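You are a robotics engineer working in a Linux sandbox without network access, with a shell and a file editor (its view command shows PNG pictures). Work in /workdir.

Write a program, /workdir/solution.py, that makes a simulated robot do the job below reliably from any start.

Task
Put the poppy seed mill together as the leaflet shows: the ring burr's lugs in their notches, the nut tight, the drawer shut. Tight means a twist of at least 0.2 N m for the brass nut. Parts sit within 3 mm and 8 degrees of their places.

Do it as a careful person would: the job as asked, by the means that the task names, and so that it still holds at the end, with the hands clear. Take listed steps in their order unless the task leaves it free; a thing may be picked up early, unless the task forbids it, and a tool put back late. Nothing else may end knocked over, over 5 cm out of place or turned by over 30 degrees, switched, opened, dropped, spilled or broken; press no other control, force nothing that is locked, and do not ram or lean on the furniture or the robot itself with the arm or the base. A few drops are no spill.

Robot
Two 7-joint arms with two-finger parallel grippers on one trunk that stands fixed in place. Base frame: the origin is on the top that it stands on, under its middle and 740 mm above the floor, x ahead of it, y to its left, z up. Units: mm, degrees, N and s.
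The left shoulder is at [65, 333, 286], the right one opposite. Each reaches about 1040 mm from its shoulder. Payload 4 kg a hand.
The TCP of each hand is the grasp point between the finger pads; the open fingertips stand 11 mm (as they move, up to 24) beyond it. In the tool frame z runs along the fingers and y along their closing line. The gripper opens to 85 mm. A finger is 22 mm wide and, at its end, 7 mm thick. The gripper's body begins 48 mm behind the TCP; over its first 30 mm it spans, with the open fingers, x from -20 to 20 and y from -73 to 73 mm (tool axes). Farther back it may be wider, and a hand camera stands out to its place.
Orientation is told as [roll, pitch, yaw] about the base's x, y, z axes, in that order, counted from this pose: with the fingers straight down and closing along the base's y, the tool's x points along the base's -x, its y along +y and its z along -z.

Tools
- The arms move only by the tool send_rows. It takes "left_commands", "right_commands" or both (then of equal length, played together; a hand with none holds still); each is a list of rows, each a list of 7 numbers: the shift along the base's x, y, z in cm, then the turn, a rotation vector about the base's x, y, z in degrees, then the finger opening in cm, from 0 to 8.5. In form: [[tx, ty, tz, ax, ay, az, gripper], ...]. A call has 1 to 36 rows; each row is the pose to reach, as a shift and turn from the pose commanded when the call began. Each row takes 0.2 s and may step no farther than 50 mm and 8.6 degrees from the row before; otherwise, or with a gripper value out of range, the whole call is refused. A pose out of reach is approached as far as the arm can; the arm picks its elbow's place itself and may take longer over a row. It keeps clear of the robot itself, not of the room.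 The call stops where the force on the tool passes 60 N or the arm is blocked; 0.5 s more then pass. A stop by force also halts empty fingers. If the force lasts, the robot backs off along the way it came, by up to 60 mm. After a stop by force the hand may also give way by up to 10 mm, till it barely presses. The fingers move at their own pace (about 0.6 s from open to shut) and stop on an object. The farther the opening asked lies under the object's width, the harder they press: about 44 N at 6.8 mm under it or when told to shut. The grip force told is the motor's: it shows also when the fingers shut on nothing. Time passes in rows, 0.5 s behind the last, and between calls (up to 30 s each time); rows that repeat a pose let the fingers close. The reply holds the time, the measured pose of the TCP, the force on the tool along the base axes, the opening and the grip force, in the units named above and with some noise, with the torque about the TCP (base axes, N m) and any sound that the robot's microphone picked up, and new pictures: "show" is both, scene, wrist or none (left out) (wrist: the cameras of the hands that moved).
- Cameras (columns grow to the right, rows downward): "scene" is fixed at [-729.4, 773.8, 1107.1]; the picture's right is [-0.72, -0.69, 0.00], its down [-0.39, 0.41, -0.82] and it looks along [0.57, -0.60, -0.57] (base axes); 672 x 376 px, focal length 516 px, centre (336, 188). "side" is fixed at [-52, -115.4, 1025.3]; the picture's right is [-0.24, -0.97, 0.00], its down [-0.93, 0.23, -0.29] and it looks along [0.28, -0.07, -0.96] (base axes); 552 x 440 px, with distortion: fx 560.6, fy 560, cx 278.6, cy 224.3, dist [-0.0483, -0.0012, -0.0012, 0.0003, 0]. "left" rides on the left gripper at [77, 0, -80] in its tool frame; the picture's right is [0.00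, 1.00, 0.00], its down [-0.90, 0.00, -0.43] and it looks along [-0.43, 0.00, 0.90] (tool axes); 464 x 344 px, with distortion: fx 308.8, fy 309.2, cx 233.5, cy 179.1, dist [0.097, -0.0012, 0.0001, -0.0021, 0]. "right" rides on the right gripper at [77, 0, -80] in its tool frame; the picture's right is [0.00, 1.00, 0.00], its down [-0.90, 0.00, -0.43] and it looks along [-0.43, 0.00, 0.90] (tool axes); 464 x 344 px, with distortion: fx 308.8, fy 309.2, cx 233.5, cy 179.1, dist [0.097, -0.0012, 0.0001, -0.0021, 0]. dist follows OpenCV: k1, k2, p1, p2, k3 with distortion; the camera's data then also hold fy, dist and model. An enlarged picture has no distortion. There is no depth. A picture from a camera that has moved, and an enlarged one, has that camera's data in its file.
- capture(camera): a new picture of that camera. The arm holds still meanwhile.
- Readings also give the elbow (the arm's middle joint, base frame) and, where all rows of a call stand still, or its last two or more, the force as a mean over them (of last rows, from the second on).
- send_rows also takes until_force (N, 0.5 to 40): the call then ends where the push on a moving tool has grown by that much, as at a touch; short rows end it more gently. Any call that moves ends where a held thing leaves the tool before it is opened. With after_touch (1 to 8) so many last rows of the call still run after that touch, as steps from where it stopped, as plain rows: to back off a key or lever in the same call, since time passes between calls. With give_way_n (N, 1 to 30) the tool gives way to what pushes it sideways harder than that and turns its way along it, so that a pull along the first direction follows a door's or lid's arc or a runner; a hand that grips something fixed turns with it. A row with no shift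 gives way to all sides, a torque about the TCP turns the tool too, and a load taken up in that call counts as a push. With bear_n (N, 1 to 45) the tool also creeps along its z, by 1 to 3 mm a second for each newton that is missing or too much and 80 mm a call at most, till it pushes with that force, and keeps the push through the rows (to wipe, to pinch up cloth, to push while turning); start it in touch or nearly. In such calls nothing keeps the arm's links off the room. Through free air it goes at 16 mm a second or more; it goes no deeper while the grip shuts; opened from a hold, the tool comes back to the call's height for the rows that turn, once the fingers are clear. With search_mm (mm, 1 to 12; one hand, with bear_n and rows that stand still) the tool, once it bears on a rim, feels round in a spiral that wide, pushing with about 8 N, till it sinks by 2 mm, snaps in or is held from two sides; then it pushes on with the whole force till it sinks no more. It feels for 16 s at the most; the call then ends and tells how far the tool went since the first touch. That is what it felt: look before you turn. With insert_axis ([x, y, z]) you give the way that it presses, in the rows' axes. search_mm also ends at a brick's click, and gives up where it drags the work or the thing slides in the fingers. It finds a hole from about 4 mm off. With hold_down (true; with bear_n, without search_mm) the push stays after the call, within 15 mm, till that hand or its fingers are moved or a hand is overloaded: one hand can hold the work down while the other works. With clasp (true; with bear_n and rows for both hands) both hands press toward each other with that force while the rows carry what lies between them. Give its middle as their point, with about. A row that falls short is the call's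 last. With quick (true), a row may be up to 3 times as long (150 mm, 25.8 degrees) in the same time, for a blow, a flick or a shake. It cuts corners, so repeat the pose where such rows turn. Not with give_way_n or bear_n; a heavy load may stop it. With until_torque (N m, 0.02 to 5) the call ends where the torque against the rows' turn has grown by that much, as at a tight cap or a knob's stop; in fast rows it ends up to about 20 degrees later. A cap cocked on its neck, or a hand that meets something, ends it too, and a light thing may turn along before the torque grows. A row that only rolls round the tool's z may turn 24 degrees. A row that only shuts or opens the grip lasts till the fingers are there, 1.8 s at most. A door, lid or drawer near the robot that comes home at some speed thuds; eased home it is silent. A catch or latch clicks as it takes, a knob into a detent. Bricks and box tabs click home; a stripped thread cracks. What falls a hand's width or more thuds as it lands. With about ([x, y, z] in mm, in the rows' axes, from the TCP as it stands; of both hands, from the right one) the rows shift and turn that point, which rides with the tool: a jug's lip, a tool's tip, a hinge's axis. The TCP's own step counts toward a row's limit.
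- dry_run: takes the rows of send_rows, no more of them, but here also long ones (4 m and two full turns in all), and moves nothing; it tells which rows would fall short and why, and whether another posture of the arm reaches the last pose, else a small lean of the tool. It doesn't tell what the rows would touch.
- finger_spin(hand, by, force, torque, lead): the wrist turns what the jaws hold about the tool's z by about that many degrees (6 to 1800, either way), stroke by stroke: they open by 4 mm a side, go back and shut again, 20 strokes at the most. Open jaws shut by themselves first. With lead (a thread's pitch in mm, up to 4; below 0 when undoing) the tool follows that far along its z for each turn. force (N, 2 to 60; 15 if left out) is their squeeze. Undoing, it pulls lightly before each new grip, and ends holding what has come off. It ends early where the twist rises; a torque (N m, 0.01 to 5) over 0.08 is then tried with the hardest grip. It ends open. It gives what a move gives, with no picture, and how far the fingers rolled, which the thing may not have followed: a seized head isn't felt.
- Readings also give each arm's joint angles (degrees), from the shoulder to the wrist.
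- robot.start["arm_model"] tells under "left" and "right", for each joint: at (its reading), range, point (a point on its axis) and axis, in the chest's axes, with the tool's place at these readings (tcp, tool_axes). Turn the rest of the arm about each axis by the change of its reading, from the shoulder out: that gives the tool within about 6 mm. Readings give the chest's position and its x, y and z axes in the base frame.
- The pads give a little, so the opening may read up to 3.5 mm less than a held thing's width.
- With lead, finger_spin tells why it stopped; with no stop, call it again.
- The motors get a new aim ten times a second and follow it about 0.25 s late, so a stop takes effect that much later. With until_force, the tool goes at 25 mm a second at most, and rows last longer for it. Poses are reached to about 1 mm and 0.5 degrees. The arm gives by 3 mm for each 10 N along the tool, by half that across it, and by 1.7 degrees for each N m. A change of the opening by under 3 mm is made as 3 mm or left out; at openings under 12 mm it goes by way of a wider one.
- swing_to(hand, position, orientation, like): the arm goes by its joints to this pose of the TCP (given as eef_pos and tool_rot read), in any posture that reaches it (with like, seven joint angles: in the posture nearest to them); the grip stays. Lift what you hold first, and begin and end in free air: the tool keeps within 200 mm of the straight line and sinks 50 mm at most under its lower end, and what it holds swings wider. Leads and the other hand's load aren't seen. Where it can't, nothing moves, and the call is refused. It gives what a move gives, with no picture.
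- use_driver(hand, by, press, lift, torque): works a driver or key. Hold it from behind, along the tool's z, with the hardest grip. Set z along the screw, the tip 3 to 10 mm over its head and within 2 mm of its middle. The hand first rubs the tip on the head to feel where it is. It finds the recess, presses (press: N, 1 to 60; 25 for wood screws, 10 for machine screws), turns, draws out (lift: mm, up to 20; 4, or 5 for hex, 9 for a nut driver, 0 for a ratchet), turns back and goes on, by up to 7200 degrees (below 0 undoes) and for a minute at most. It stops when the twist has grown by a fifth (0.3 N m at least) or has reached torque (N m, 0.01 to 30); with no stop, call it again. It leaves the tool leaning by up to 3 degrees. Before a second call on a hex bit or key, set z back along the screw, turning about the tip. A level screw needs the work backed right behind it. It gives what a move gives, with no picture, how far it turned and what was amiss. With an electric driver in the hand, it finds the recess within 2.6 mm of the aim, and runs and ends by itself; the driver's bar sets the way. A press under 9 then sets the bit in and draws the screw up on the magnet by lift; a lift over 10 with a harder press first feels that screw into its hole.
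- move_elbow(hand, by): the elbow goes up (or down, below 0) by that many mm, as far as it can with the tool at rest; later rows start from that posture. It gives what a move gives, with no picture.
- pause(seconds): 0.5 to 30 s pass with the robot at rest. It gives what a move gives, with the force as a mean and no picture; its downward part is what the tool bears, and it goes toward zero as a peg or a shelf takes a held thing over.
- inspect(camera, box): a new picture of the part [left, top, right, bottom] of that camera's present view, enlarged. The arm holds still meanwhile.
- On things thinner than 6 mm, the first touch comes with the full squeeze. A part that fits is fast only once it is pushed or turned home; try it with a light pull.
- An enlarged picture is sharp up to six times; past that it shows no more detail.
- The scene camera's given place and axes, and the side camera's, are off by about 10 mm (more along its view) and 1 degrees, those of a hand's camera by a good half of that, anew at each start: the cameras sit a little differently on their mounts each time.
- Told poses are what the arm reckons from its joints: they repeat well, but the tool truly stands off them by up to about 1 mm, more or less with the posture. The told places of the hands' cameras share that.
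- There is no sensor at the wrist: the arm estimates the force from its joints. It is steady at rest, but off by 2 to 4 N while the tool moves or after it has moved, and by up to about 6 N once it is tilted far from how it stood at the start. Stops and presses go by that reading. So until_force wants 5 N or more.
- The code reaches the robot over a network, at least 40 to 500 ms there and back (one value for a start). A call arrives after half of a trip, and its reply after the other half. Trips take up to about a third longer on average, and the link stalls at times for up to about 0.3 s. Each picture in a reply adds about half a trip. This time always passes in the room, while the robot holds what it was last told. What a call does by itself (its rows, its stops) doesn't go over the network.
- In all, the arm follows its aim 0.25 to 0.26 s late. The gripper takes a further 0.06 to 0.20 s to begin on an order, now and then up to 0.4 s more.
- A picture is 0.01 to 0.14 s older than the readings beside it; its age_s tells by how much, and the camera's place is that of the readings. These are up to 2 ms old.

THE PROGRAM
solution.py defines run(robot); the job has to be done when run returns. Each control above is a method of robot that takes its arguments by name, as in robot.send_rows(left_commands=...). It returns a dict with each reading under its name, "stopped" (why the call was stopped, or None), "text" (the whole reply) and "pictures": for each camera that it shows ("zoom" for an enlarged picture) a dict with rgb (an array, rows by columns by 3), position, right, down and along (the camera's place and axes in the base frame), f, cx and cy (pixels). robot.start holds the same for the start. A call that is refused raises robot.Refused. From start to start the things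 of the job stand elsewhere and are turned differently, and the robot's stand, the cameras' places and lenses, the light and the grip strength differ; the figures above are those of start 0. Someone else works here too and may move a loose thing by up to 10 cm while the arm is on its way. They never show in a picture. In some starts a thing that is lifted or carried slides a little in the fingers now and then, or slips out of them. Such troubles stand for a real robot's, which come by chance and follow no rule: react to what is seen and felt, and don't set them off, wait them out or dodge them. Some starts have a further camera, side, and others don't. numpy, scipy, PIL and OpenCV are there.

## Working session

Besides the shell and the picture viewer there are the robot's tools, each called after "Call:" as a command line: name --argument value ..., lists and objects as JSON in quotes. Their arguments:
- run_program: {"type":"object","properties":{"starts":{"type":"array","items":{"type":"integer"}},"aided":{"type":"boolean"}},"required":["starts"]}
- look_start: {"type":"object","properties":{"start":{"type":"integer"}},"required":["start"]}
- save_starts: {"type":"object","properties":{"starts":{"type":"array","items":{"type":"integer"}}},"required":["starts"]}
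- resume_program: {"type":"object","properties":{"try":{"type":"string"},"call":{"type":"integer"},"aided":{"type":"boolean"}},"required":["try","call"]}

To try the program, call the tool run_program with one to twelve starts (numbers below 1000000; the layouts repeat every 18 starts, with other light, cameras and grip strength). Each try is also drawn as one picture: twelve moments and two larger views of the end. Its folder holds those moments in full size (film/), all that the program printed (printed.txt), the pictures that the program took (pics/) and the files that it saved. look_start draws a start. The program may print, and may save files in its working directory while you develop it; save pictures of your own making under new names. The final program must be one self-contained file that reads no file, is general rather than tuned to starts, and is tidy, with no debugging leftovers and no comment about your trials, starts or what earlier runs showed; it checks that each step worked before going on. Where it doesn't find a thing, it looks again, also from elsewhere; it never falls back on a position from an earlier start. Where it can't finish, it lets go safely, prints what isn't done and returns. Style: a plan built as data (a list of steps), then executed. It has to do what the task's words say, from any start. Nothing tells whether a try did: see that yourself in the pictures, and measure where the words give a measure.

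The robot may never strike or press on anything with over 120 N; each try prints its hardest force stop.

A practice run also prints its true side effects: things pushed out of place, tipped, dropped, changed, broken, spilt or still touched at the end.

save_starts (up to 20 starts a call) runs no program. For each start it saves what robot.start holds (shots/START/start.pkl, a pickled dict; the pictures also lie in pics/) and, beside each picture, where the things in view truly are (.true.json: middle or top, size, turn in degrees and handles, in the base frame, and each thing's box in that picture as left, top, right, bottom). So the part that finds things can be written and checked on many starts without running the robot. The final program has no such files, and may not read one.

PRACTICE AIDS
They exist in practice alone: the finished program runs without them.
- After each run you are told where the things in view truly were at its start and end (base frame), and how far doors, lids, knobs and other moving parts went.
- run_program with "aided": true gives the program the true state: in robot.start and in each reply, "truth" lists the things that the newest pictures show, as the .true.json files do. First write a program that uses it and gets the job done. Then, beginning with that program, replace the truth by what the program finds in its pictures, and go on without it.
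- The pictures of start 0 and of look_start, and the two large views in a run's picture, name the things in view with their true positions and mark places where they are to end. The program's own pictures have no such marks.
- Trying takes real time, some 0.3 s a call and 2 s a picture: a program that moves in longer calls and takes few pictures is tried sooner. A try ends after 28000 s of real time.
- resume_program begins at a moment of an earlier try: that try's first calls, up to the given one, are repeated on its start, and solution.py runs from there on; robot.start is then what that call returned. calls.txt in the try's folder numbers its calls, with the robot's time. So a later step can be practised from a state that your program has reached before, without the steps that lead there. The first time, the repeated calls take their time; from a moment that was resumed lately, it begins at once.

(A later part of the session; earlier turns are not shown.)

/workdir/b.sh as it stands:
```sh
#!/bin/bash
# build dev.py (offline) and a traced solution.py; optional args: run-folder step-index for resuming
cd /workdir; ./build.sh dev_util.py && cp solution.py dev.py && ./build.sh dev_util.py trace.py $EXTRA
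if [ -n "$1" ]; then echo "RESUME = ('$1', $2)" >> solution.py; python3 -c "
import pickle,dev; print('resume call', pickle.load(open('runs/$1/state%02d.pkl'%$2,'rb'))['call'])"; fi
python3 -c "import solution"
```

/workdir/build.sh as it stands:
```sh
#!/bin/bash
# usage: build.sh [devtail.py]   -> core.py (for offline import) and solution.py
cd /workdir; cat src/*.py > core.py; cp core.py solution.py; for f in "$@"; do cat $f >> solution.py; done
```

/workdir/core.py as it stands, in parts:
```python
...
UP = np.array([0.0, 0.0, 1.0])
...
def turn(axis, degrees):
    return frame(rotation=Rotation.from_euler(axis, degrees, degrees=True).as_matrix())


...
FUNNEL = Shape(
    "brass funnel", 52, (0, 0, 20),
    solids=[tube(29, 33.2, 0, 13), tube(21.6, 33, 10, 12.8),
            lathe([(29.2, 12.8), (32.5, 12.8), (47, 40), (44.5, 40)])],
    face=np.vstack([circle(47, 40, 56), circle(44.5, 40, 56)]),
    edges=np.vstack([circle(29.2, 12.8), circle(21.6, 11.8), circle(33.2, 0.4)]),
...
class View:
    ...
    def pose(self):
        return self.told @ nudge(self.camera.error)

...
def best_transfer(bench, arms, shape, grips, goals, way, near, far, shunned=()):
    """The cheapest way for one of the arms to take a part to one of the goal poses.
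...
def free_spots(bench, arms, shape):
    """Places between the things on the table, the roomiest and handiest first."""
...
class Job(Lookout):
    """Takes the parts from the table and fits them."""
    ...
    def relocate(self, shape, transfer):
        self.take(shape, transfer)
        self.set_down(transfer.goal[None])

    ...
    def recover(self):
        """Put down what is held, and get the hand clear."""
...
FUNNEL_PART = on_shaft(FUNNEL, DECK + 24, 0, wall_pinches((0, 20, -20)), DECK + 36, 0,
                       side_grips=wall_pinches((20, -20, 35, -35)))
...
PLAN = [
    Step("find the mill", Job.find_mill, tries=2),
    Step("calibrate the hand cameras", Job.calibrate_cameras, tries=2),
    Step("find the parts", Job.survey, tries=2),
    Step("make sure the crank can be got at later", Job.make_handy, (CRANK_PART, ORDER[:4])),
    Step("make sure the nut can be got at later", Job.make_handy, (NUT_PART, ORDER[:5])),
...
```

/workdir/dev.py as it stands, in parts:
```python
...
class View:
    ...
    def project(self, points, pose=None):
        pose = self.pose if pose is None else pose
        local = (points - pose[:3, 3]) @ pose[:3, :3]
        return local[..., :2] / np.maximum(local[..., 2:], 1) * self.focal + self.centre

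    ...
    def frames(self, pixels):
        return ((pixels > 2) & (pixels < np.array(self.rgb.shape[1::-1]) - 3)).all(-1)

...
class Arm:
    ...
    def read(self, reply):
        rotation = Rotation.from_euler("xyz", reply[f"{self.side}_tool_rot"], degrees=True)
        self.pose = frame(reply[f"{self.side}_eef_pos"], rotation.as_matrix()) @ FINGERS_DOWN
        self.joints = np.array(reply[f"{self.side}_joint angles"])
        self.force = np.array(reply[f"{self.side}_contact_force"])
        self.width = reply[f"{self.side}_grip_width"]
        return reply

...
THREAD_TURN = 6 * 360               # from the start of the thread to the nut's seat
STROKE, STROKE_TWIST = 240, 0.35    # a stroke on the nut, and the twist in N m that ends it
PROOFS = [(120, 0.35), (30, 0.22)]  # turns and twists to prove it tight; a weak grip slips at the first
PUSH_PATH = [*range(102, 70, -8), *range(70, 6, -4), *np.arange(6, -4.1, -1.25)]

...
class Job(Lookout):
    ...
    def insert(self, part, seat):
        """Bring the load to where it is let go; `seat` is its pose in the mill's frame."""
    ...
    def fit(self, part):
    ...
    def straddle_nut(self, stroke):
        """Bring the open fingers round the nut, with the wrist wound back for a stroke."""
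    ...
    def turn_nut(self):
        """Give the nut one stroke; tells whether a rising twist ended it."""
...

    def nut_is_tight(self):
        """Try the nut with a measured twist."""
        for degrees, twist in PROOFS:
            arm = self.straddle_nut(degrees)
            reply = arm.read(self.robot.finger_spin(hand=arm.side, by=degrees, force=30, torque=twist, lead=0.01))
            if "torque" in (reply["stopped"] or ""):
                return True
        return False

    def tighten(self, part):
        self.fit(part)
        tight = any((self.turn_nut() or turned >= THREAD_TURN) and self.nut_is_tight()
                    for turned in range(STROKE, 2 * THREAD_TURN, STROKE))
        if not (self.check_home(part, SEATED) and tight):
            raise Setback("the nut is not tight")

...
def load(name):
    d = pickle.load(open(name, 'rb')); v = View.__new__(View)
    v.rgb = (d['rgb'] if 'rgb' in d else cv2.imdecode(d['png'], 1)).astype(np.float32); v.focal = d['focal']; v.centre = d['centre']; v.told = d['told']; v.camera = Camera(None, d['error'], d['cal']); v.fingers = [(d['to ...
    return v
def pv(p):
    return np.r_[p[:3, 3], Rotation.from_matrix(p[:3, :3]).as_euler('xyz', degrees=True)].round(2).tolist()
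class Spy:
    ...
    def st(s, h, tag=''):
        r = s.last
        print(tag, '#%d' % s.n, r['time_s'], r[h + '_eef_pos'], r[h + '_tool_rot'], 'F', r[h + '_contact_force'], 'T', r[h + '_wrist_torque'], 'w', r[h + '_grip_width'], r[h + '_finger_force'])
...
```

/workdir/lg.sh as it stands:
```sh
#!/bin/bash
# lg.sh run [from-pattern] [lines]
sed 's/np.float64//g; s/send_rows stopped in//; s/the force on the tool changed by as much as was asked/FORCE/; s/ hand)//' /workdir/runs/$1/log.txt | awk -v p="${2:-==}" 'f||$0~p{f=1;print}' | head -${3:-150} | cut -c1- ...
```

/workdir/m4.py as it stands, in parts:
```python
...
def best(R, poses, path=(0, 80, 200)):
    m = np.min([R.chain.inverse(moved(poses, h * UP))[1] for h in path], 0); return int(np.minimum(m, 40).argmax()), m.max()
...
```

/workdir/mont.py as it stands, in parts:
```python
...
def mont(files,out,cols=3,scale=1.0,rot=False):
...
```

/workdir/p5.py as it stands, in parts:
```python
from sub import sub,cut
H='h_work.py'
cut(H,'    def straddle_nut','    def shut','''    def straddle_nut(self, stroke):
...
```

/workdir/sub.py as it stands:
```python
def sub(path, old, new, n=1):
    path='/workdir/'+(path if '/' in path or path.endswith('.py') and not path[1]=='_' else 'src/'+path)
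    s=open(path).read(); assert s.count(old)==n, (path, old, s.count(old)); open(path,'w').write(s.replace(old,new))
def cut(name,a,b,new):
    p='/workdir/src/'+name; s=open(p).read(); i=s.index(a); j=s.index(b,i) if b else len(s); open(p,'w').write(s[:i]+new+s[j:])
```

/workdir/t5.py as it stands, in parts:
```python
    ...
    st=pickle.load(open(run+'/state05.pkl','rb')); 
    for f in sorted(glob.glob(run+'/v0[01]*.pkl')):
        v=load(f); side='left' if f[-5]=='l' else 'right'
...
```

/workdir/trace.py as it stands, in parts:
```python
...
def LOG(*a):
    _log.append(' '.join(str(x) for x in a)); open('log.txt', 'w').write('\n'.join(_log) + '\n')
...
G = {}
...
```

```bash
cd /workdir && ./lg.sh 031_start381 'ring burr.s' 32
```

```text
== #130 t321 set the ring burr's lugs in their notches cpu 65
take #130 t321 ring burr right cost 0.7 lean 12
  detect 031_r ring burr ([424.4, -339.2, 0.0, 102.6], 0.7)
  detect 031_r crank None
  detect 031_r brass nut ([215.1, -325.7, -0.0, 0.0], 0.73)
  detect 032_r ring burr ([424.7, -338.9, 0.0, 102.9], 0.75)
  push 033_r ring burr [-0.7, 1.6, 0.1] 0.64
  slide 034_r ring burr [0.1, 0.0, 0.0, 0.0, 0.0, -0.0] 0.68 w 56.7
  taken #144 t353 w 56.7 40.9 in hand [-0.4, 1.5, -0.3, 0.2, -0.0, 0.2]
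  slide 035_r ring burr [0.6, 0.1, 0.0, -0.1, -0.0, -0.0] 0.66 w 56.7
  feel #149 t362 left [0.2, -0.1, -0.5] part [-0.5, 0.3, 164.5, 0.3, -0.1, 89.5] F [1.3, -1.1, -2.0]
  feel #153 t370 left [0.3, -0.2, -0.4] part [-0.6, 0.4, 84.4, 0.3, -0.1, 90.0] F [-0.8, -1.6, -2.4]
  slide 036_r ring burr [0.2, -0.2, 0.0, 0.0, 0.0, -0.1] 0.58 w 56.7
  mill 037_r [0.0, 0.2, 0.2, 0.0, 0.0, 0.0]
    #159  row 4 (right: FORCE
  feel #159 t376 left [0.6, -0.3, -14.1] part [-0.6, 0.3, 78.3, -0.0, 0.2, 90.0] F [-0.8, -0.5, -0.1]
  feel #160 t377 left [-1.3, 0.6, 0.6] part [1.2, -0.3, 83.6, 0.2, -0.2, 90.0] F [0.3, -1.0, -2.3]
  slide 038_r ring burr [-0.4, -0.2, 0.0, -0.1, 4.1, 0.2] 0.61 w 56.7
  mill 039_r [0.2, 0.1, 0.0, 0.0, 0.0, -0.0]
    #166  row 7 (right: FORCE
  feel #166 t384 left [-0.5, 0.9, -1.6] part [0.6, -0.5, 65.6, 0.2, -0.3, 89.7] F [0.6, -0.8, -0.8]
  feel #167 t386 left [0.2, -0.5, 0.1] part [-0.1, 1.6, 83.9, 0.1, 0.0, 91.4] F [-0.3, 0.3, -1.7]
  slide 040_r ring burr [0.0, 0.2, 0.0, -0.0, 0.0, 0.0] 0.53 w 56.7
  mill 041_r [-0.0, -0.0, -0.0, 0.0, 0.0, -0.0]
    #173  row 5 (right: FORCE
  feel #173 t392 left [1.3, 0.4, -14.5] part [-1.2, 0.6, 78.5, -0.1, -0.0, 91.5] F [0.6, -0.7, -2.6]
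  feel #174 t393 left [-1.1, 0.1, 0.2] part [0.9, -1.3, 83.8, 0.2, 0.2, 88.4] F [-0.2, -0.9, -2.5]
  slide 042_r ring burr [-0.1, -0.1, 0.0, -0.1, 3.2, 0.0] 0.55 w 56.3
  mill 043_r [0.0, 0.0, 0.0, 0.0, 0.0, -0.0]
    #180  row 4 (right: FORCE
  feel #180 t399 left [-0.1, 0.0, -15.3] part [0.3, -1.1, 79.3, -0.2, 0.2, 88.5] F [0.9, -0.3, -2.1]
  feel #181 t400 left [-1.0, 0.4, -0.1] part [-0.1, -0.2, 84.2, 0.1, -0.1, 90.0] F [0.8, -0.7, -2.2]
```

View /workdir/runs/031_start375/film.png

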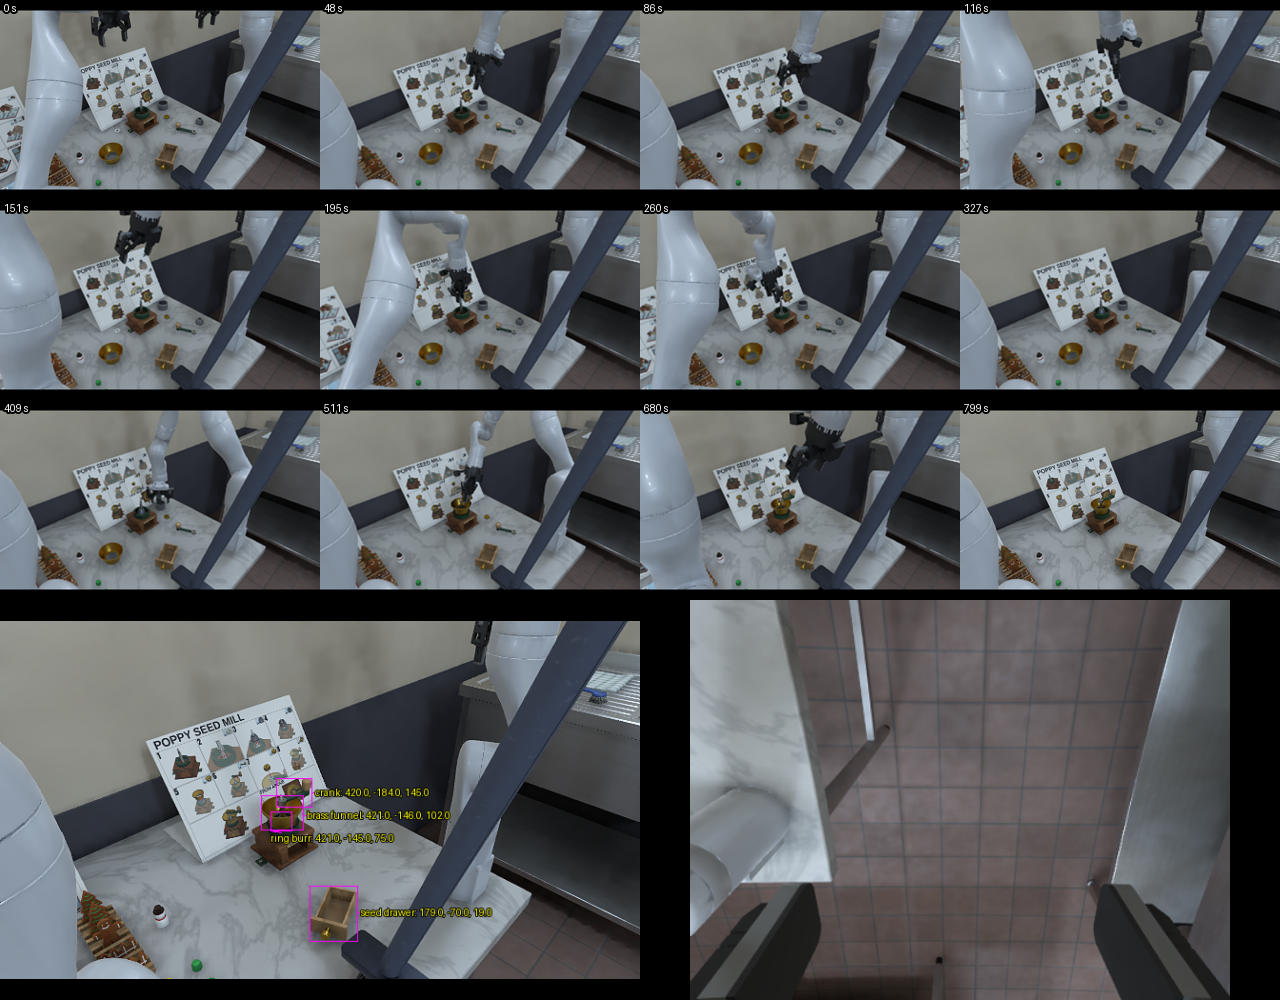

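```bash
cd /workdir; sed -n 1,59p src/b_shapes.py; cat src/a_geometry.py; cat t10.py
```

```text
# ------------------------------------------------------------------------ the mill and its parts

@dataclass(eq=False)
class Shape:
    """A thing in its own frame: z up from its underside."""
    name: str
    size: float                     # radius about `middle` that takes in all of it
    middle: tuple
    solids: list
    face: np.ndarray                # edge samples of one level face, by which it is searched for
    edges: np.ndarray               # its other edge samples
    colours: list                   # (colour, edge samples on a patch that shows it)
    flanks: list = field(default_factory=list)   # round sides: (r, z) below, (r, z) above, axis x
    period: float = 0.0             # the turn about z that leaves it alike; 0 if it is round
    face_period: float = 0.0        # the same for its face alone
    rests: list = field(default_factory=list)    # the poses in which it can lie on its side
    cores: list = field(default_factory=list)    # (colour, samples that show it from any side)

    def outline(self, eye):
        """All edge samples, with the flanks as they show from the eye."""
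        samples = [self.face, self.edges]
        for below, above, x in self.flanks:
            reach = np.hypot(eye[0] - x, eye[1])
            radius = below[0] + (above[0] - below[0]) * (eye[2] - below[1]) / (above[1] - below[1])
            if reach > 0.15 * abs(eye[2] - above[1]) + abs(radius):
                for side in (-1, 1):
                    angle = np.arctan2(eye[1], eye[0] - x) + side * np.arccos(radius / reach)
                    samples.append(lines([(x + r * np.cos(angle), r * np.sin(angle), z)
                                          for r, z in (below, above)], 6))
        return np.vstack(samples)

    def lying(self, rest):
        """A stand-in whose face is what shows from above when it lies in a rest pose."""
        edges = self.outline(carry(invert(rest), 1e4 * UP[None])[0])
        points, tangents = carry(rest, edges[:, :3]), edges[:, 3:] @ rest[:3, :3].T
        above = points[:, None] + np.geomspace(0.8, 110, 50)[:, None] * UP
        shown = (distance_to([(rest, self.solids)], above).min(1) > -0.5) & (np.abs(tangents[:, 2]) < 0.9)
        return replace(self, face=np.c_[points, unit(tangents * [1, 1, 0])][shown],
                       middle=(0, 0, 0), face_period=360)

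    @property
    def spins(self):
        """The turns about its z that leave it alike."""
        return np.array([turn("z", yaw) for yaw in np.arange(0, 360, self.period or 15)])

    def centre(self, pose):
        return carry(pose, np.array([self.middle]))[0]

    def turned_like(self, pose, model):
        """The pose that looks the same as this one and is turned most like the model."""
        yaw = heading(invert(pose) @ model)
        return pose @ turn("z", self.period * round(yaw / self.period) if self.period else yaw)


def notched(edges):
    return edges[np.abs(edges[:, 0]) > 6]


"""Put the poppy seed mill together as its leaflet shows.

The hand cameras survey the table and are calibrated on the bare mill. PLAN (at the end of the
file) lists the leaflet's steps. For each part a planner picks an arm and a grasp that are clear of
everything, the part is measured on the table and again in the fingers, it is fitted with guarded
moves, and its seat is checked in a picture. Units are mm, degrees and N; poses are 4 x 4 matrices.
"""
from contextlib import suppress
from dataclasses import dataclass, field, replace
from functools import cached_property
from itertools import chain
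from typing import Callable

import cv2
import numpy as np
from scipy.spatial import ConvexHull
from scipy.spatial.transform import Rotation


class Setback(Exception):
    """A step did not work out; it may be tried again."""


class DeadEnd(Setback):
    """A step did not work out, and trying again would not help."""


# ---------------------------------------------------------------------------------- geometry

UP = np.array([0.0, 0.0, 1.0])


def frame(position=(0, 0, 0), rotation=np.eye(3)):
    pose = np.eye(4)
    pose[:3, :3], pose[:3, 3] = rotation, position
    return pose


def shift(x=0.0, y=0.0, z=0.0):
    return frame((x, y, z))


def turn(axis, degrees):
    return frame(rotation=Rotation.from_euler(axis, degrees, degrees=True).as_matrix())


def nudge(vector):
    """The pose given by a shift and a rotation vector."""
    return frame(vector[:3], Rotation.from_rotvec(vector[3:], degrees=True).as_matrix())


def moved(pose, offset):
    """The pose, or poses, shifted along the base axes."""
    result = np.array(pose)
    result[..., :3, 3] += offset
    return result


def carry(pose, points):
    """Points (..., n, 3) taken from the frame of a pose (..., 4, 4) to its parent frame."""
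    return points @ np.swapaxes(pose[..., :3, :3], -1, -2) + pose[..., None, :3, 3]


def invert(pose):
    return np.linalg.inv(pose)


def heading(pose):
    return np.degrees(np.arctan2(pose[1, 0] - pose[0, 1], pose[0, 0] + pose[1, 1]))


def lean(pose):
    return np.degrees(np.arccos(np.clip(pose[2, 2], -1, 1)))


def unit(vectors):
    return vectors / np.maximum(np.linalg.norm(vectors, axis=-1, keepdims=True), 1e-9)


FINGERS_DOWN = turn("y", 180)


class Solid:
    """A convex solid bounded by planes, or a convex (r, z) outline swept about an upright axis."""

    def __init__(self, normals, offsets, axis_x=None):
        self.normals, self.offsets, self.axis_x = np.array(normals), np.array(offsets), axis_x

    def distance(self, points):
        if self.axis_x is not None:
            radius = np.hypot(points[..., 0] - self.axis_x, points[..., 1])
            points = np.stack([radius, points[..., 2]], -1)
        gaps = points @ self.normals.T - self.offsets
        return np.linalg.norm(np.maximum(gaps, 0), axis=-1) + np.minimum(gaps.max(-1), 0)


def box(x, y, z):
    low, high = np.sort([x, y, z], axis=1).T
    return Solid(np.vstack([np.eye(3), -np.eye(3)]), np.r_[high, -low])


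def lathe(outline, axis_x=0.0):
    """The outline's (r, z) corners run anticlockwise."""
    corners = np.array(outline, float)
    normals = unit((np.roll(corners, -1, 0) - corners)[:, ::-1] * [1, -1])
    return Solid(normals, (normals * corners).sum(1), axis_x)


def tube(inner, outer, bottom, top, axis_x=0.0):
    return lathe([(inner, bottom), (outer, bottom), (outer, top), (inner, top)], axis_x)


def rod(radius, bottom, top, axis_x=0.0):
    return tube(-radius, radius, bottom, top, axis_x)


def distance_to(bodies, points):
    """Signed distance from points to the nearest of the bodies, each a (pose, solids) pair."""
    nearest = np.full(points.shape[:-1], np.inf)
    for pose, solids in bodies:
        local = (points - pose[:3, 3]) @ pose[:3, :3]
        for solid in solids:
            nearest = np.minimum(nearest, solid.distance(local))
    return nearest


def circle(radius, z, count=40, x=0.0, y=0.0):
    """Edge samples: rows of a point and its tangent."""
    angle = (np.arange(count) + 0.5) * 2 * np.pi / count
    cos, sin, zero = np.cos(angle), np.sin(angle), np.zeros(count)
    return np.c_[x + radius * cos, y + radius * sin, zero + z, -sin, cos, zero]


def lines(corners, count=8, closed=False):
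    """Edge samples along a chain of corners, keeping off the corners themselves."""
    corners = np.array(corners, float)
    ends = np.roll(corners, -1, 0) if closed else corners[1:]
    share = np.linspace(0.15, 0.85, count)[:, None]
    return np.vstack([np.c_[a + share * (b - a), np.tile(unit(b - a), (count, 1))]
                      for a, b in zip(corners, ends)])


def rectangle(x, y, z, count=8):
    return lines([(x[0], y[0], z), (x[1], y[0], z), (x[1], y[1], z), (x[0], y[1], z)], count, True)


def mirrored(edges, axis):
    """The edge samples together with their mirror image in x (0) or y (1)."""
    flip = np.ones(6)
    flip[[axis, axis + 3]] = -1
    return np.vstack([edges, edges * flip])

from offline import *
part=CRANK_PART if sys.argv[1]=='c' else FUNNEL_PART; sh=part.shape
for s in map(int,sys.argv[2:]):
    b,arms,T=setup(s); b=b.with_fitted(ORDER[:ORDER.index(part)]); c=sh.centre(b.loose[sh]); y0=heading(b.loose[sh]); out=[]; t0=time.time()
    d=lambda t: f'{t.arm.side[0]}{t.cost:.1f}/{180-lean(t.source@t.spin@t.grip.tool):.0f}' if t else 'NONE'
    for rest in sh.rests:
        for yaw in ((-20,20) if sh is CRANK else range(0,360,90)):
            p=shift(c[0],c[1])@turn('z',y0+yaw)@rest; on=lambda q: plan_righting(b.with_loose(sh,q),arms,part)
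            t=on(p)
            out.append(d(t) if t and t.cost<AWKWARD else '>'+d(plan_setting_down(b.with_loose(sh,p),arms,sh,part.side_grips,on)))
    print(s,c[:2].round(),*out,'%.0fs'%(time.time()-t0),flush=True)
```

```bash
cd /workdir && cat > x2.py <<'E'


# ---- practice only: lay the funnel on its side, forget it, go on
def _topple(job):
    b = job.bench
    goals = np.array([s @ turn("z", y) @ FUNNEL.rests[0] for s in free_spots(b, job.ready_arms, FUNNEL) for y in range(0, 360, 30)])
    t = best_transfer(b, job.ready_arms, FUNNEL, FUNNEL_PART.side_grips, goals, -UP, 0, 45)
    job.relocate(FUNNEL, t); LOG('laid at', pv(t.goal))
    job.mishap_at = job.arm.pose[:2, 3]; del b.loose[FUNNEL]
    job.recover()
_fit = Job.fit
def _fit_once(job, part):
    if part is FUNNEL_PART and not G.get('toppled'):
        G['toppled'] = 1; _topple(job)
    _fit(job, part)
PLAN[8].action = _fit_once
del PLAN[9:]
E
EXTRA=x2.py ./b.sh 031_start380 8
```

```text
resume call 174
```

Call:
resume_program --try "031_start380" --call 174

```text
start 380: the program crashed; ended at 396 s after 1 calls; force stops 0; side effects: none; picture: runs/032_start380/film.png
truly, at the start (base frame, mm): thrust washer middle [281.0, -293.0, 4.0], turned -115.0 degrees; cone burr middle [315.0, -144.0, 13.0], turned 155.0 degrees; ring burr middle [177.0, -185.0, 17.0], turned -178.0 degrees; brass funnel middle [414.0, 43.0, 20.0], turned -31.0 degrees; crank middle [404.0, -291.0, 21.0], turned 126.0 degrees; seed drawer middle [136.0, -24.0, 19.0], turned 63.0 degrees; brass nut middle [298.0, -54.0, 7.0], turned 84.0 degrees; leaflet middle [631.0, -112.0, 133.0], turned -91.0 degrees
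truly, at the end (base frame, mm): thrust washer middle [420.0, -145.0, 62.0], turned -94.0 degrees; cone burr middle [420.0, -145.0, 79.0], turned 175.0 degrees; ring burr middle [420.0, -145.0, 75.0], turned -91.0 degrees; brass funnel middle [414.0, 43.0, 20.0], turned -31.0 degrees; crank middle [404.0, -291.0, 21.0], turned 126.0 degrees; seed drawer middle [136.0, -24.0, 19.0], turned 63.0 degrees; brass nut middle [298.0, -54.0, 7.0], turned 84.0 degrees; leaflet middle [631.0, -112.0, 133.0], turned -91.0 degrees; sugar snowman middle [410.0, 175.0, 24.0], turned -90.0 degrees; green gumdrop middle [275.0, 176.0, 9.0], turned -90.0 degrees; green gumdrop middle [225.0, 176.0, 9.0], turned -90.0 degrees; gingerbread man middle [418.0, 265.0, 44.0], turned -90.0 degrees; gingerbread tree middle [460.0, 265.0, 50.0], turned -90.0 degrees; yellow gumdrop middle [275.0, 228.0, 9.0], turned -90.0 degrees; gingerbread fence middle [376.0, 265.0, 29.0], turned -90.0 degrees; gingerbread tree middle [502.0, 265.0, 50.0], turned -90.0 degrees
Traceback (most recent call last):
  File "solution.py", line 1903, in run
    try: _run(tap)
         ~~~~^^^^^
  File "solution.py", line 1740, in run
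    if not job.carry_out(step):
           ~~~~~~~~~~~~~^^^^^^
  File "solution.py", line 1826, in g
    r = f(*a, **k)
  File "solution.py", line 1668, in carry_out
    step.action(self, *step.arguments)
    ~~~~~~~~~~~^^^^^^^^^^^^^^^^^^^^^^^
  File "solution.py", line 1919, in _fit_once
    G['toppled'] = 1; _topple(job)
                      ~~~~~~~^^^^^
  File "solution.py", line 1913, in _topple
    job.relocate(FUNNEL, t); LOG('laid at', pv(t.goal))
    ~~~~~~~~~~~~^^^^^^^^^^^
  File "solution.py", line 1481, in relocate
    self.take(shape, transfer)
    ~~~~~~~~~^^^^^^^^^^^^^^^^^
  File "solution.py", line 1825, in g
    b = before(*a, **k) if before else None
        ~~~~~~^^^^^^^^^
  File "solution.py", line 1863, in <lambda>
    lambda job, shape, t, *a: LOG('take', at(), shape.name, t.arm.side, 'cost %.1f lean %.0f' % (t.cost, 180 - lean(t.grip.tool))))
                                                            ^^^^^
AttributeError: 'NoneType' object has no attribute 'arm'
```

```bash
cd /workdir && sed -i 's/@ FUNNEL.rests\[0\] for s in free_spots(b, job.ready_arms, FUNNEL) for y in range(0, 360, 30)\])/@ FUNNEL.rests[0] @ k for s in free_spots(b, job.ready_arms, FUNNEL)[:1] for y in range(0, 360, 45) for k in FUNNEL.spins[::3]])/' x2.py && EXTRA=x2.py ./b.sh 031_start380 8
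```

```text
resume call 174
```

Call:
resume_program --try "031_start380" --call 174

```text
start 380: the program ran to its end; ended at 591 s after 94 calls; force stops 0; side effects: none; picture: runs/033_start380/film.png
truly, at the start (base frame, mm): thrust washer middle [281.0, -293.0, 4.0], turned -115.0 degrees; cone burr middle [315.0, -144.0, 13.0], turned 155.0 degrees; ring burr middle [177.0, -185.0, 17.0], turned -178.0 degrees; brass funnel middle [414.0, 43.0, 20.0], turned -31.0 degrees; crank middle [404.0, -291.0, 21.0], turned 126.0 degrees; seed drawer middle [136.0, -24.0, 19.0], turned 63.0 degrees; brass nut middle [298.0, -54.0, 7.0], turned 84.0 degrees; leaflet middle [631.0, -112.0, 133.0], turned -91.0 degrees
truly, at the end (base frame, mm): cone burr middle [420.0, -145.0, 79.0], turned 175.0 degrees; ring burr middle [420.0, -145.0, 75.0], turned -91.0 degrees; brass funnel middle [421.0, -146.0, 102.0], turned -29.0 degrees; crank middle [404.0, -291.0, 21.0], turned 126.0 degrees; seed drawer middle [136.0, -24.0, 19.0], turned 63.0 degrees; brass nut middle [298.0, -54.0, 7.0], turned 84.0 degrees; gingerbread wall middle [414.0, 705.0, 40.0], turned -90.0 degrees; gingerbread roof middle [265.0, 672.0, 10.0], turned -90.0 degrees; iced cake board middle [370.0, 465.0, 11.0], turned -90.0 degrees; biscuit rack middle [435.0, 705.0, 10.0], turned -90.0 degrees
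#266 t578 The mill is put together.
```

```bash
cd /workdir && ./lg.sh 033_start380 '==' 60 | grep -v None
```

```text
== #175 t396 set the funnel on the ring burr cpu 1
take #175 t396 brass funnel left cost 1.8 lean 35
  detect 000_l brass funnel ([414.9, 41.1, -0.0, 0.0], 0.79)
  detect 001_l brass funnel ([414.9, 41.0, -0.0, 0.0], 0.81)
  push 002_l brass funnel [-0.8, 2.7, 0.0] 0.88
  slide 003_l brass funnel [0.1, -0.1, 0.0, -0.0, 0.0, 0.0] 0.87 w 5.2
  taken #189 t420 w 5.2 41.4 in hand [-0.5, 2.8, -1.0, -0.2, -0.3, 0.5]
    #194  row 13 (left: FORCE
  feel #194 t436 left [-0.6, 0.3, -4.3] part [-185.7, -47.4, 32.1, -71.2, 0.3, -0.3] F [-0.8, 1.2, -0.2]
set down #196 t439 1
laid at [235.0, -194.0, 31.4, -71.0, -0.0, -0.0]
  mill 004_l [-0.1, 0.1, -0.1, 0.0, 0.0, 0.0]
  along 004_l brass funnel [-0.6, 0.4, 79.7, 0.9, 1.9, 0.0] 0.0
  tipped 005_l brass funnel ([241.3, -194.4, 31.4, 0.0, 71.0, 88.2], 0.92)
take #208 t457 brass funnel left cost 1.8 lean 35
  push 007_l brass funnel [0.7, -0.7, 0.2] 0.95
  push 008_l brass funnel [-2.2, -1.4, -1.1] 0.93
  slide 009_l brass funnel [0.1, 0.3, -0.0, -0.1, 0.0, 0.2] 0.91 w 4.9
  taken #223 t492 w 4.9 41.7 in hand [-1.3, 1.0, -0.6, -1.6, 2.3, -1.9]
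  feel #228 t507 left [-0.4, 0.4, -4.4] part [-140.5, -88.8, 0.8, 0.3, 0.4, 179.8] F [-0.2, 0.7, 5.1]
set down #230 t511 1
take #230 t511 brass funnel left cost 0.0 lean 29
  detect 010_l crank ([427.6, -323.2, -0.0, 126.2], 0.89)
  detect 010_l brass funnel ([281.1, -236.8, -0.0, 0.0], 0.9)
  detect 011_l brass funnel ([281.0, -236.8, -0.0, 0.0], 0.89)
  push 012_l brass funnel [0.8, 0.8, 0.0] 0.91
  slide 013_l brass funnel [0.0, -0.2, 0.0, -0.0, 0.0, 0.1] 0.89 w 4.9
  taken #244 t538 w 4.9 42.0 in hand [0.7, 0.5, -0.5, 0.1, -0.2, -0.1]
  slide 014_l brass funnel [-0.2, 0.2, -0.0, 0.2, -0.0, 0.1] 0.86 w 4.9
  feel #249 t549 left [-0.1, 0.0, 0.1] part [0.3, -0.3, 164.0, 0.3, 0.2, -165.1] F [0.1, -0.5, -0.7]
  feel #253 t555 left [-0.9, -0.1, -0.2] part [1.0, 0.2, 98.3, -0.1, 0.2, -165.0] F [0.2, -1.6, 0.0]
  slide 015_l brass funnel [0.0, 0.2, 0.0, -0.1, 0.0, 0.1] 0.84 w 4.9
  mill 016_l [-0.0, -0.0, -0.1, 0.0, 0.0, -0.0]
  feel #259 t562 left [-0.5, 0.4, -2.7] part [0.6, -0.6, 81.7, 0.3, 0.1, -165.0] F [-0.9, 0.9, 5.0]
  mill 017_l [0.0, -0.1, -0.1, 0.0, 0.0, 0.0]
  along 017_l brass funnel [0.6, -0.8, 81.9, -0.1, -0.2, 0.0] 0.97
!! #266 t578 The mill is put together.
end #268 t591 cpu 26
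```

```bash
cd /workdir; for r in runs/030_* runs/031_*; do echo "$(basename $r) F=$(grep 'taken' $r/log.txt | head -1 | awk '{print $6}') rolls=$(grep -c '  roll' $r/log.txt) $(grep -E '  roll|finger_spin' $r/log.txt | sed -E 's/.*roll #[0-9]+ t[0-9]+ (T|F).*/\1/; s/.*rolled: ([-0-9.]+).*twist.*/[\1!]/; s/.*rolled: ([-0-9.]+).*/[\1]/' | tr '\n' ' ') $(grep 'along.*nut' $r/log.txt | tail -1 | awk '{print $7,$NF}')"; done
```

```text
030_start360 F=43.8 rolls=9 F F F F F F F F F [11.0!]  140.2, 0.83
030_start361 F=22.3 rolls=9 F F F F F F T [120.0] [30.0] F F [120.0] [1.0!]  140.1, 0.78
030_start362 F=42.0 rolls=9 F F F F F F F F T [21.0!]  140.2, 0.72
030_start363 F=29.6 rolls=9 F F F F F F F F F [11.0!]  140.8, 0.84
030_start364 F=43.9 rolls=9 F F F F F F F F F [44.0!]  140.8, 0.81
030_start365 F=34.3 rolls=0  139.0, 0.17
030_start366 F=43.6 rolls=9 F F F F F F F F F [11.0!]  140.8, 0.76
030_start367 F=22.6 rolls=9 F F F F F F F F F [120.0] [2.0!]  140.4, 0.8
030_start368 F=25.9 rolls=9 F F F F F F F F F [37.0!]  140.3, 0.83
030_start369 F=40.6 rolls=9 F F F F F F F F F [31.0!]  140.2, 0.83
030_start370 F=35.6 rolls=9 F F F F F F F F F [31.0!]  140.0, 0.81
030_start371 F=37.3 rolls=9 F F F F F F F F F [48.0!]  140.5, 0.75
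031_start372 F=33.8 rolls=9 F F F F F T [120.0] [30.0] F F F [87.0!]  140.6, 0.81
031_start373 F=38.3 rolls=9 F F F F F F F F F [31.0!]  140.8, 0.82
031_start374 F=23.5 rolls=9 F F F F F F F F F [120.0] [18.0!]  140.2, 0.86
031_start375 F=33.8 rolls=0  139.6, 0.07
031_start376 F=40.7 rolls=9 F F F F F F F F F [21.0!]  140.2, 0.83
031_start377 F=32.8 rolls=9 F F F F F F F F F [11.0!]  140.0, 0.82
031_start378 F=32.7 rolls=9 F F F F F F F F F [48.0!]  140.8, 0.83
031_start379 F=42.7 rolls=9 F F F F F F F F F [11.0!]  140.2, 0.74
031_start380 F=43.9 rolls=9 F F F F F F F F F [21.0!]  140.5, 0.8
031_start381 F=41.0 rolls=9 F F F T [120.0] [30.0] F F F F F [31.0!]  140.0, 0.81
031_start382 F=26.3 rolls=9 F F F F F F F F F [48.0!]  140.2, 0.8
031_start383 F=40.7 rolls=9 F F F F F F F F F [25.0!]  140.1, 0.76
```

```bash
cd /workdir && cat > e3.py <<'E'
from sub import sub,cut
sub('h_work.py','''PROOFS = [(120, 0.35), (30, 0.22)]  # turns and twists to prove it tight; a weak grip slips at the first
''','''PROOF_TWIST = 0.22                  # the measured twist in N m that shows the nut to be tight
''')
cut('h_work.py','    def nut_is_tight(self):','    def tighten(self, part):','''    def twist_nut(self, degrees, twist):
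        """Turn the nut a little; tells whether it stood the twist."""
        arm = self.straddle_nut(degrees)
        reply = arm.read(self.robot.finger_spin(hand=arm.side, by=degrees, force=30, torque=twist, lead=0.01))
        return "torque" in (reply["stopped"] or "")

''')
sub('h_work.py','''        self.fit(part)
        tight = any((self.turn_nut() or turned >= THREAD_TURN) and self.nut_is_tight()
                    for turned in range(STROKE, 2 * THREAD_TURN, STROKE))
''','''        """Run the nut down until it stands the proof, and nip it up beyond that."""
        self.fit(part)
        tight = any((self.turn_nut() or turned >= THREAD_TURN) and self.twist_nut(120, PROOF_TWIST)
                    for turned in range(STROKE, 2 * THREAD_TURN, STROKE))
        if tight:
            self.twist_nut(30, STROKE_TWIST)
''')
E
python3 e3.py && ./b.sh && grep -n "def twist_nut" -A22 src/h_work.py; python3 - <<'E'
import cv2,glob,numpy as np,pickle,sys
sys.path.insert(0,'/workdir')
from dev import *
import json
ims=[]
for s in range(372,384):
    run=f'/workdir/runs/031_start{s}'; st=pickle.load(open(run+'/state03.pkl','rb'))
    foot=st['mill']@st['easel']; best=None
    # the leaflet's plane, seen in the best view
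    o=foot[:3,3]; ey=foot[:3,1]; up=foot[:3,:3]@np.array([0.57,0,0.82])
    corners=np.array([o+ey*a+up*b for a,b in ((260,330),(-260,330),(-260,0),(260,0))])
    inner=np.array([o+ey*a+up*b for a in np.linspace(-200,200,9) for b in np.linspace(20,200,5)])
    for f in sorted(glob.glob(run+'/v0[01]*.pkl'))[:16]:
        v=load(f); z=((corners-v.pose[:3,3])@v.pose[:3,2])
        if z.min()<30: continue
        n=v.frames(v.project(inner)).mean()
        if best is None or n>best[0]: best=(n,v)
    if not best: continue
    v=best[1]; H=cv2.getPerspectiveTransform(v.project(corners).astype(np.float32),np.float32([[0,0],[624,0],[624,396],[0,396]]))
    im=cv2.warpPerspective(np.clip(v.rgb,0,255).astype(np.uint8)[:,:,::-1].copy(),H,(624,396)); cv2.putText(im,str(s),(5,25),0,.8,(255,0,255),2); ims.append(im)
from mont import mont
mont(ims,'v/a.png',3,1.0)
E
```

```text
246:    def twist_nut(self, degrees, twist):
247-        """Turn the nut a little; tells whether it stood the twist."""
248-        arm = self.straddle_nut(degrees)
249-        reply = arm.read(self.robot.finger_spin(hand=arm.side, by=degrees, force=30, torque=twist, lead=0.01))
250-        return "torque" in (reply["stopped"] or "")
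251-
252-    def tighten(self, part):
253-        """Run the nut down until it stands the proof, and nip it up beyond that."""
254-        self.fit(part)
255-        tight = any((self.turn_nut() or turned >= THREAD_TURN) and self.twist_nut(120, PROOF_TWIST)
256-                    for turned in range(STROKE, 2 * THREAD_TURN, STROKE))
257-        if tight:
258-            self.twist_nut(30, STROKE_TWIST)
259-        if not (self.check_home(part, SEATED) and tight):
260-            raise Setback("the nut is not tight")
261-
262-    def shut(self, part):
263-        """Push the drawer home by its knob. The fingers rise with it as it rights itself on the sill."""
264-        self.fit(part)
265-        plan = plan_pushing(self.bench, self.ready_arms, part)
266-        if not plan:
267-            raise DeadEnd("there is no room to push the drawer")
268-        arm, tool = plan
```

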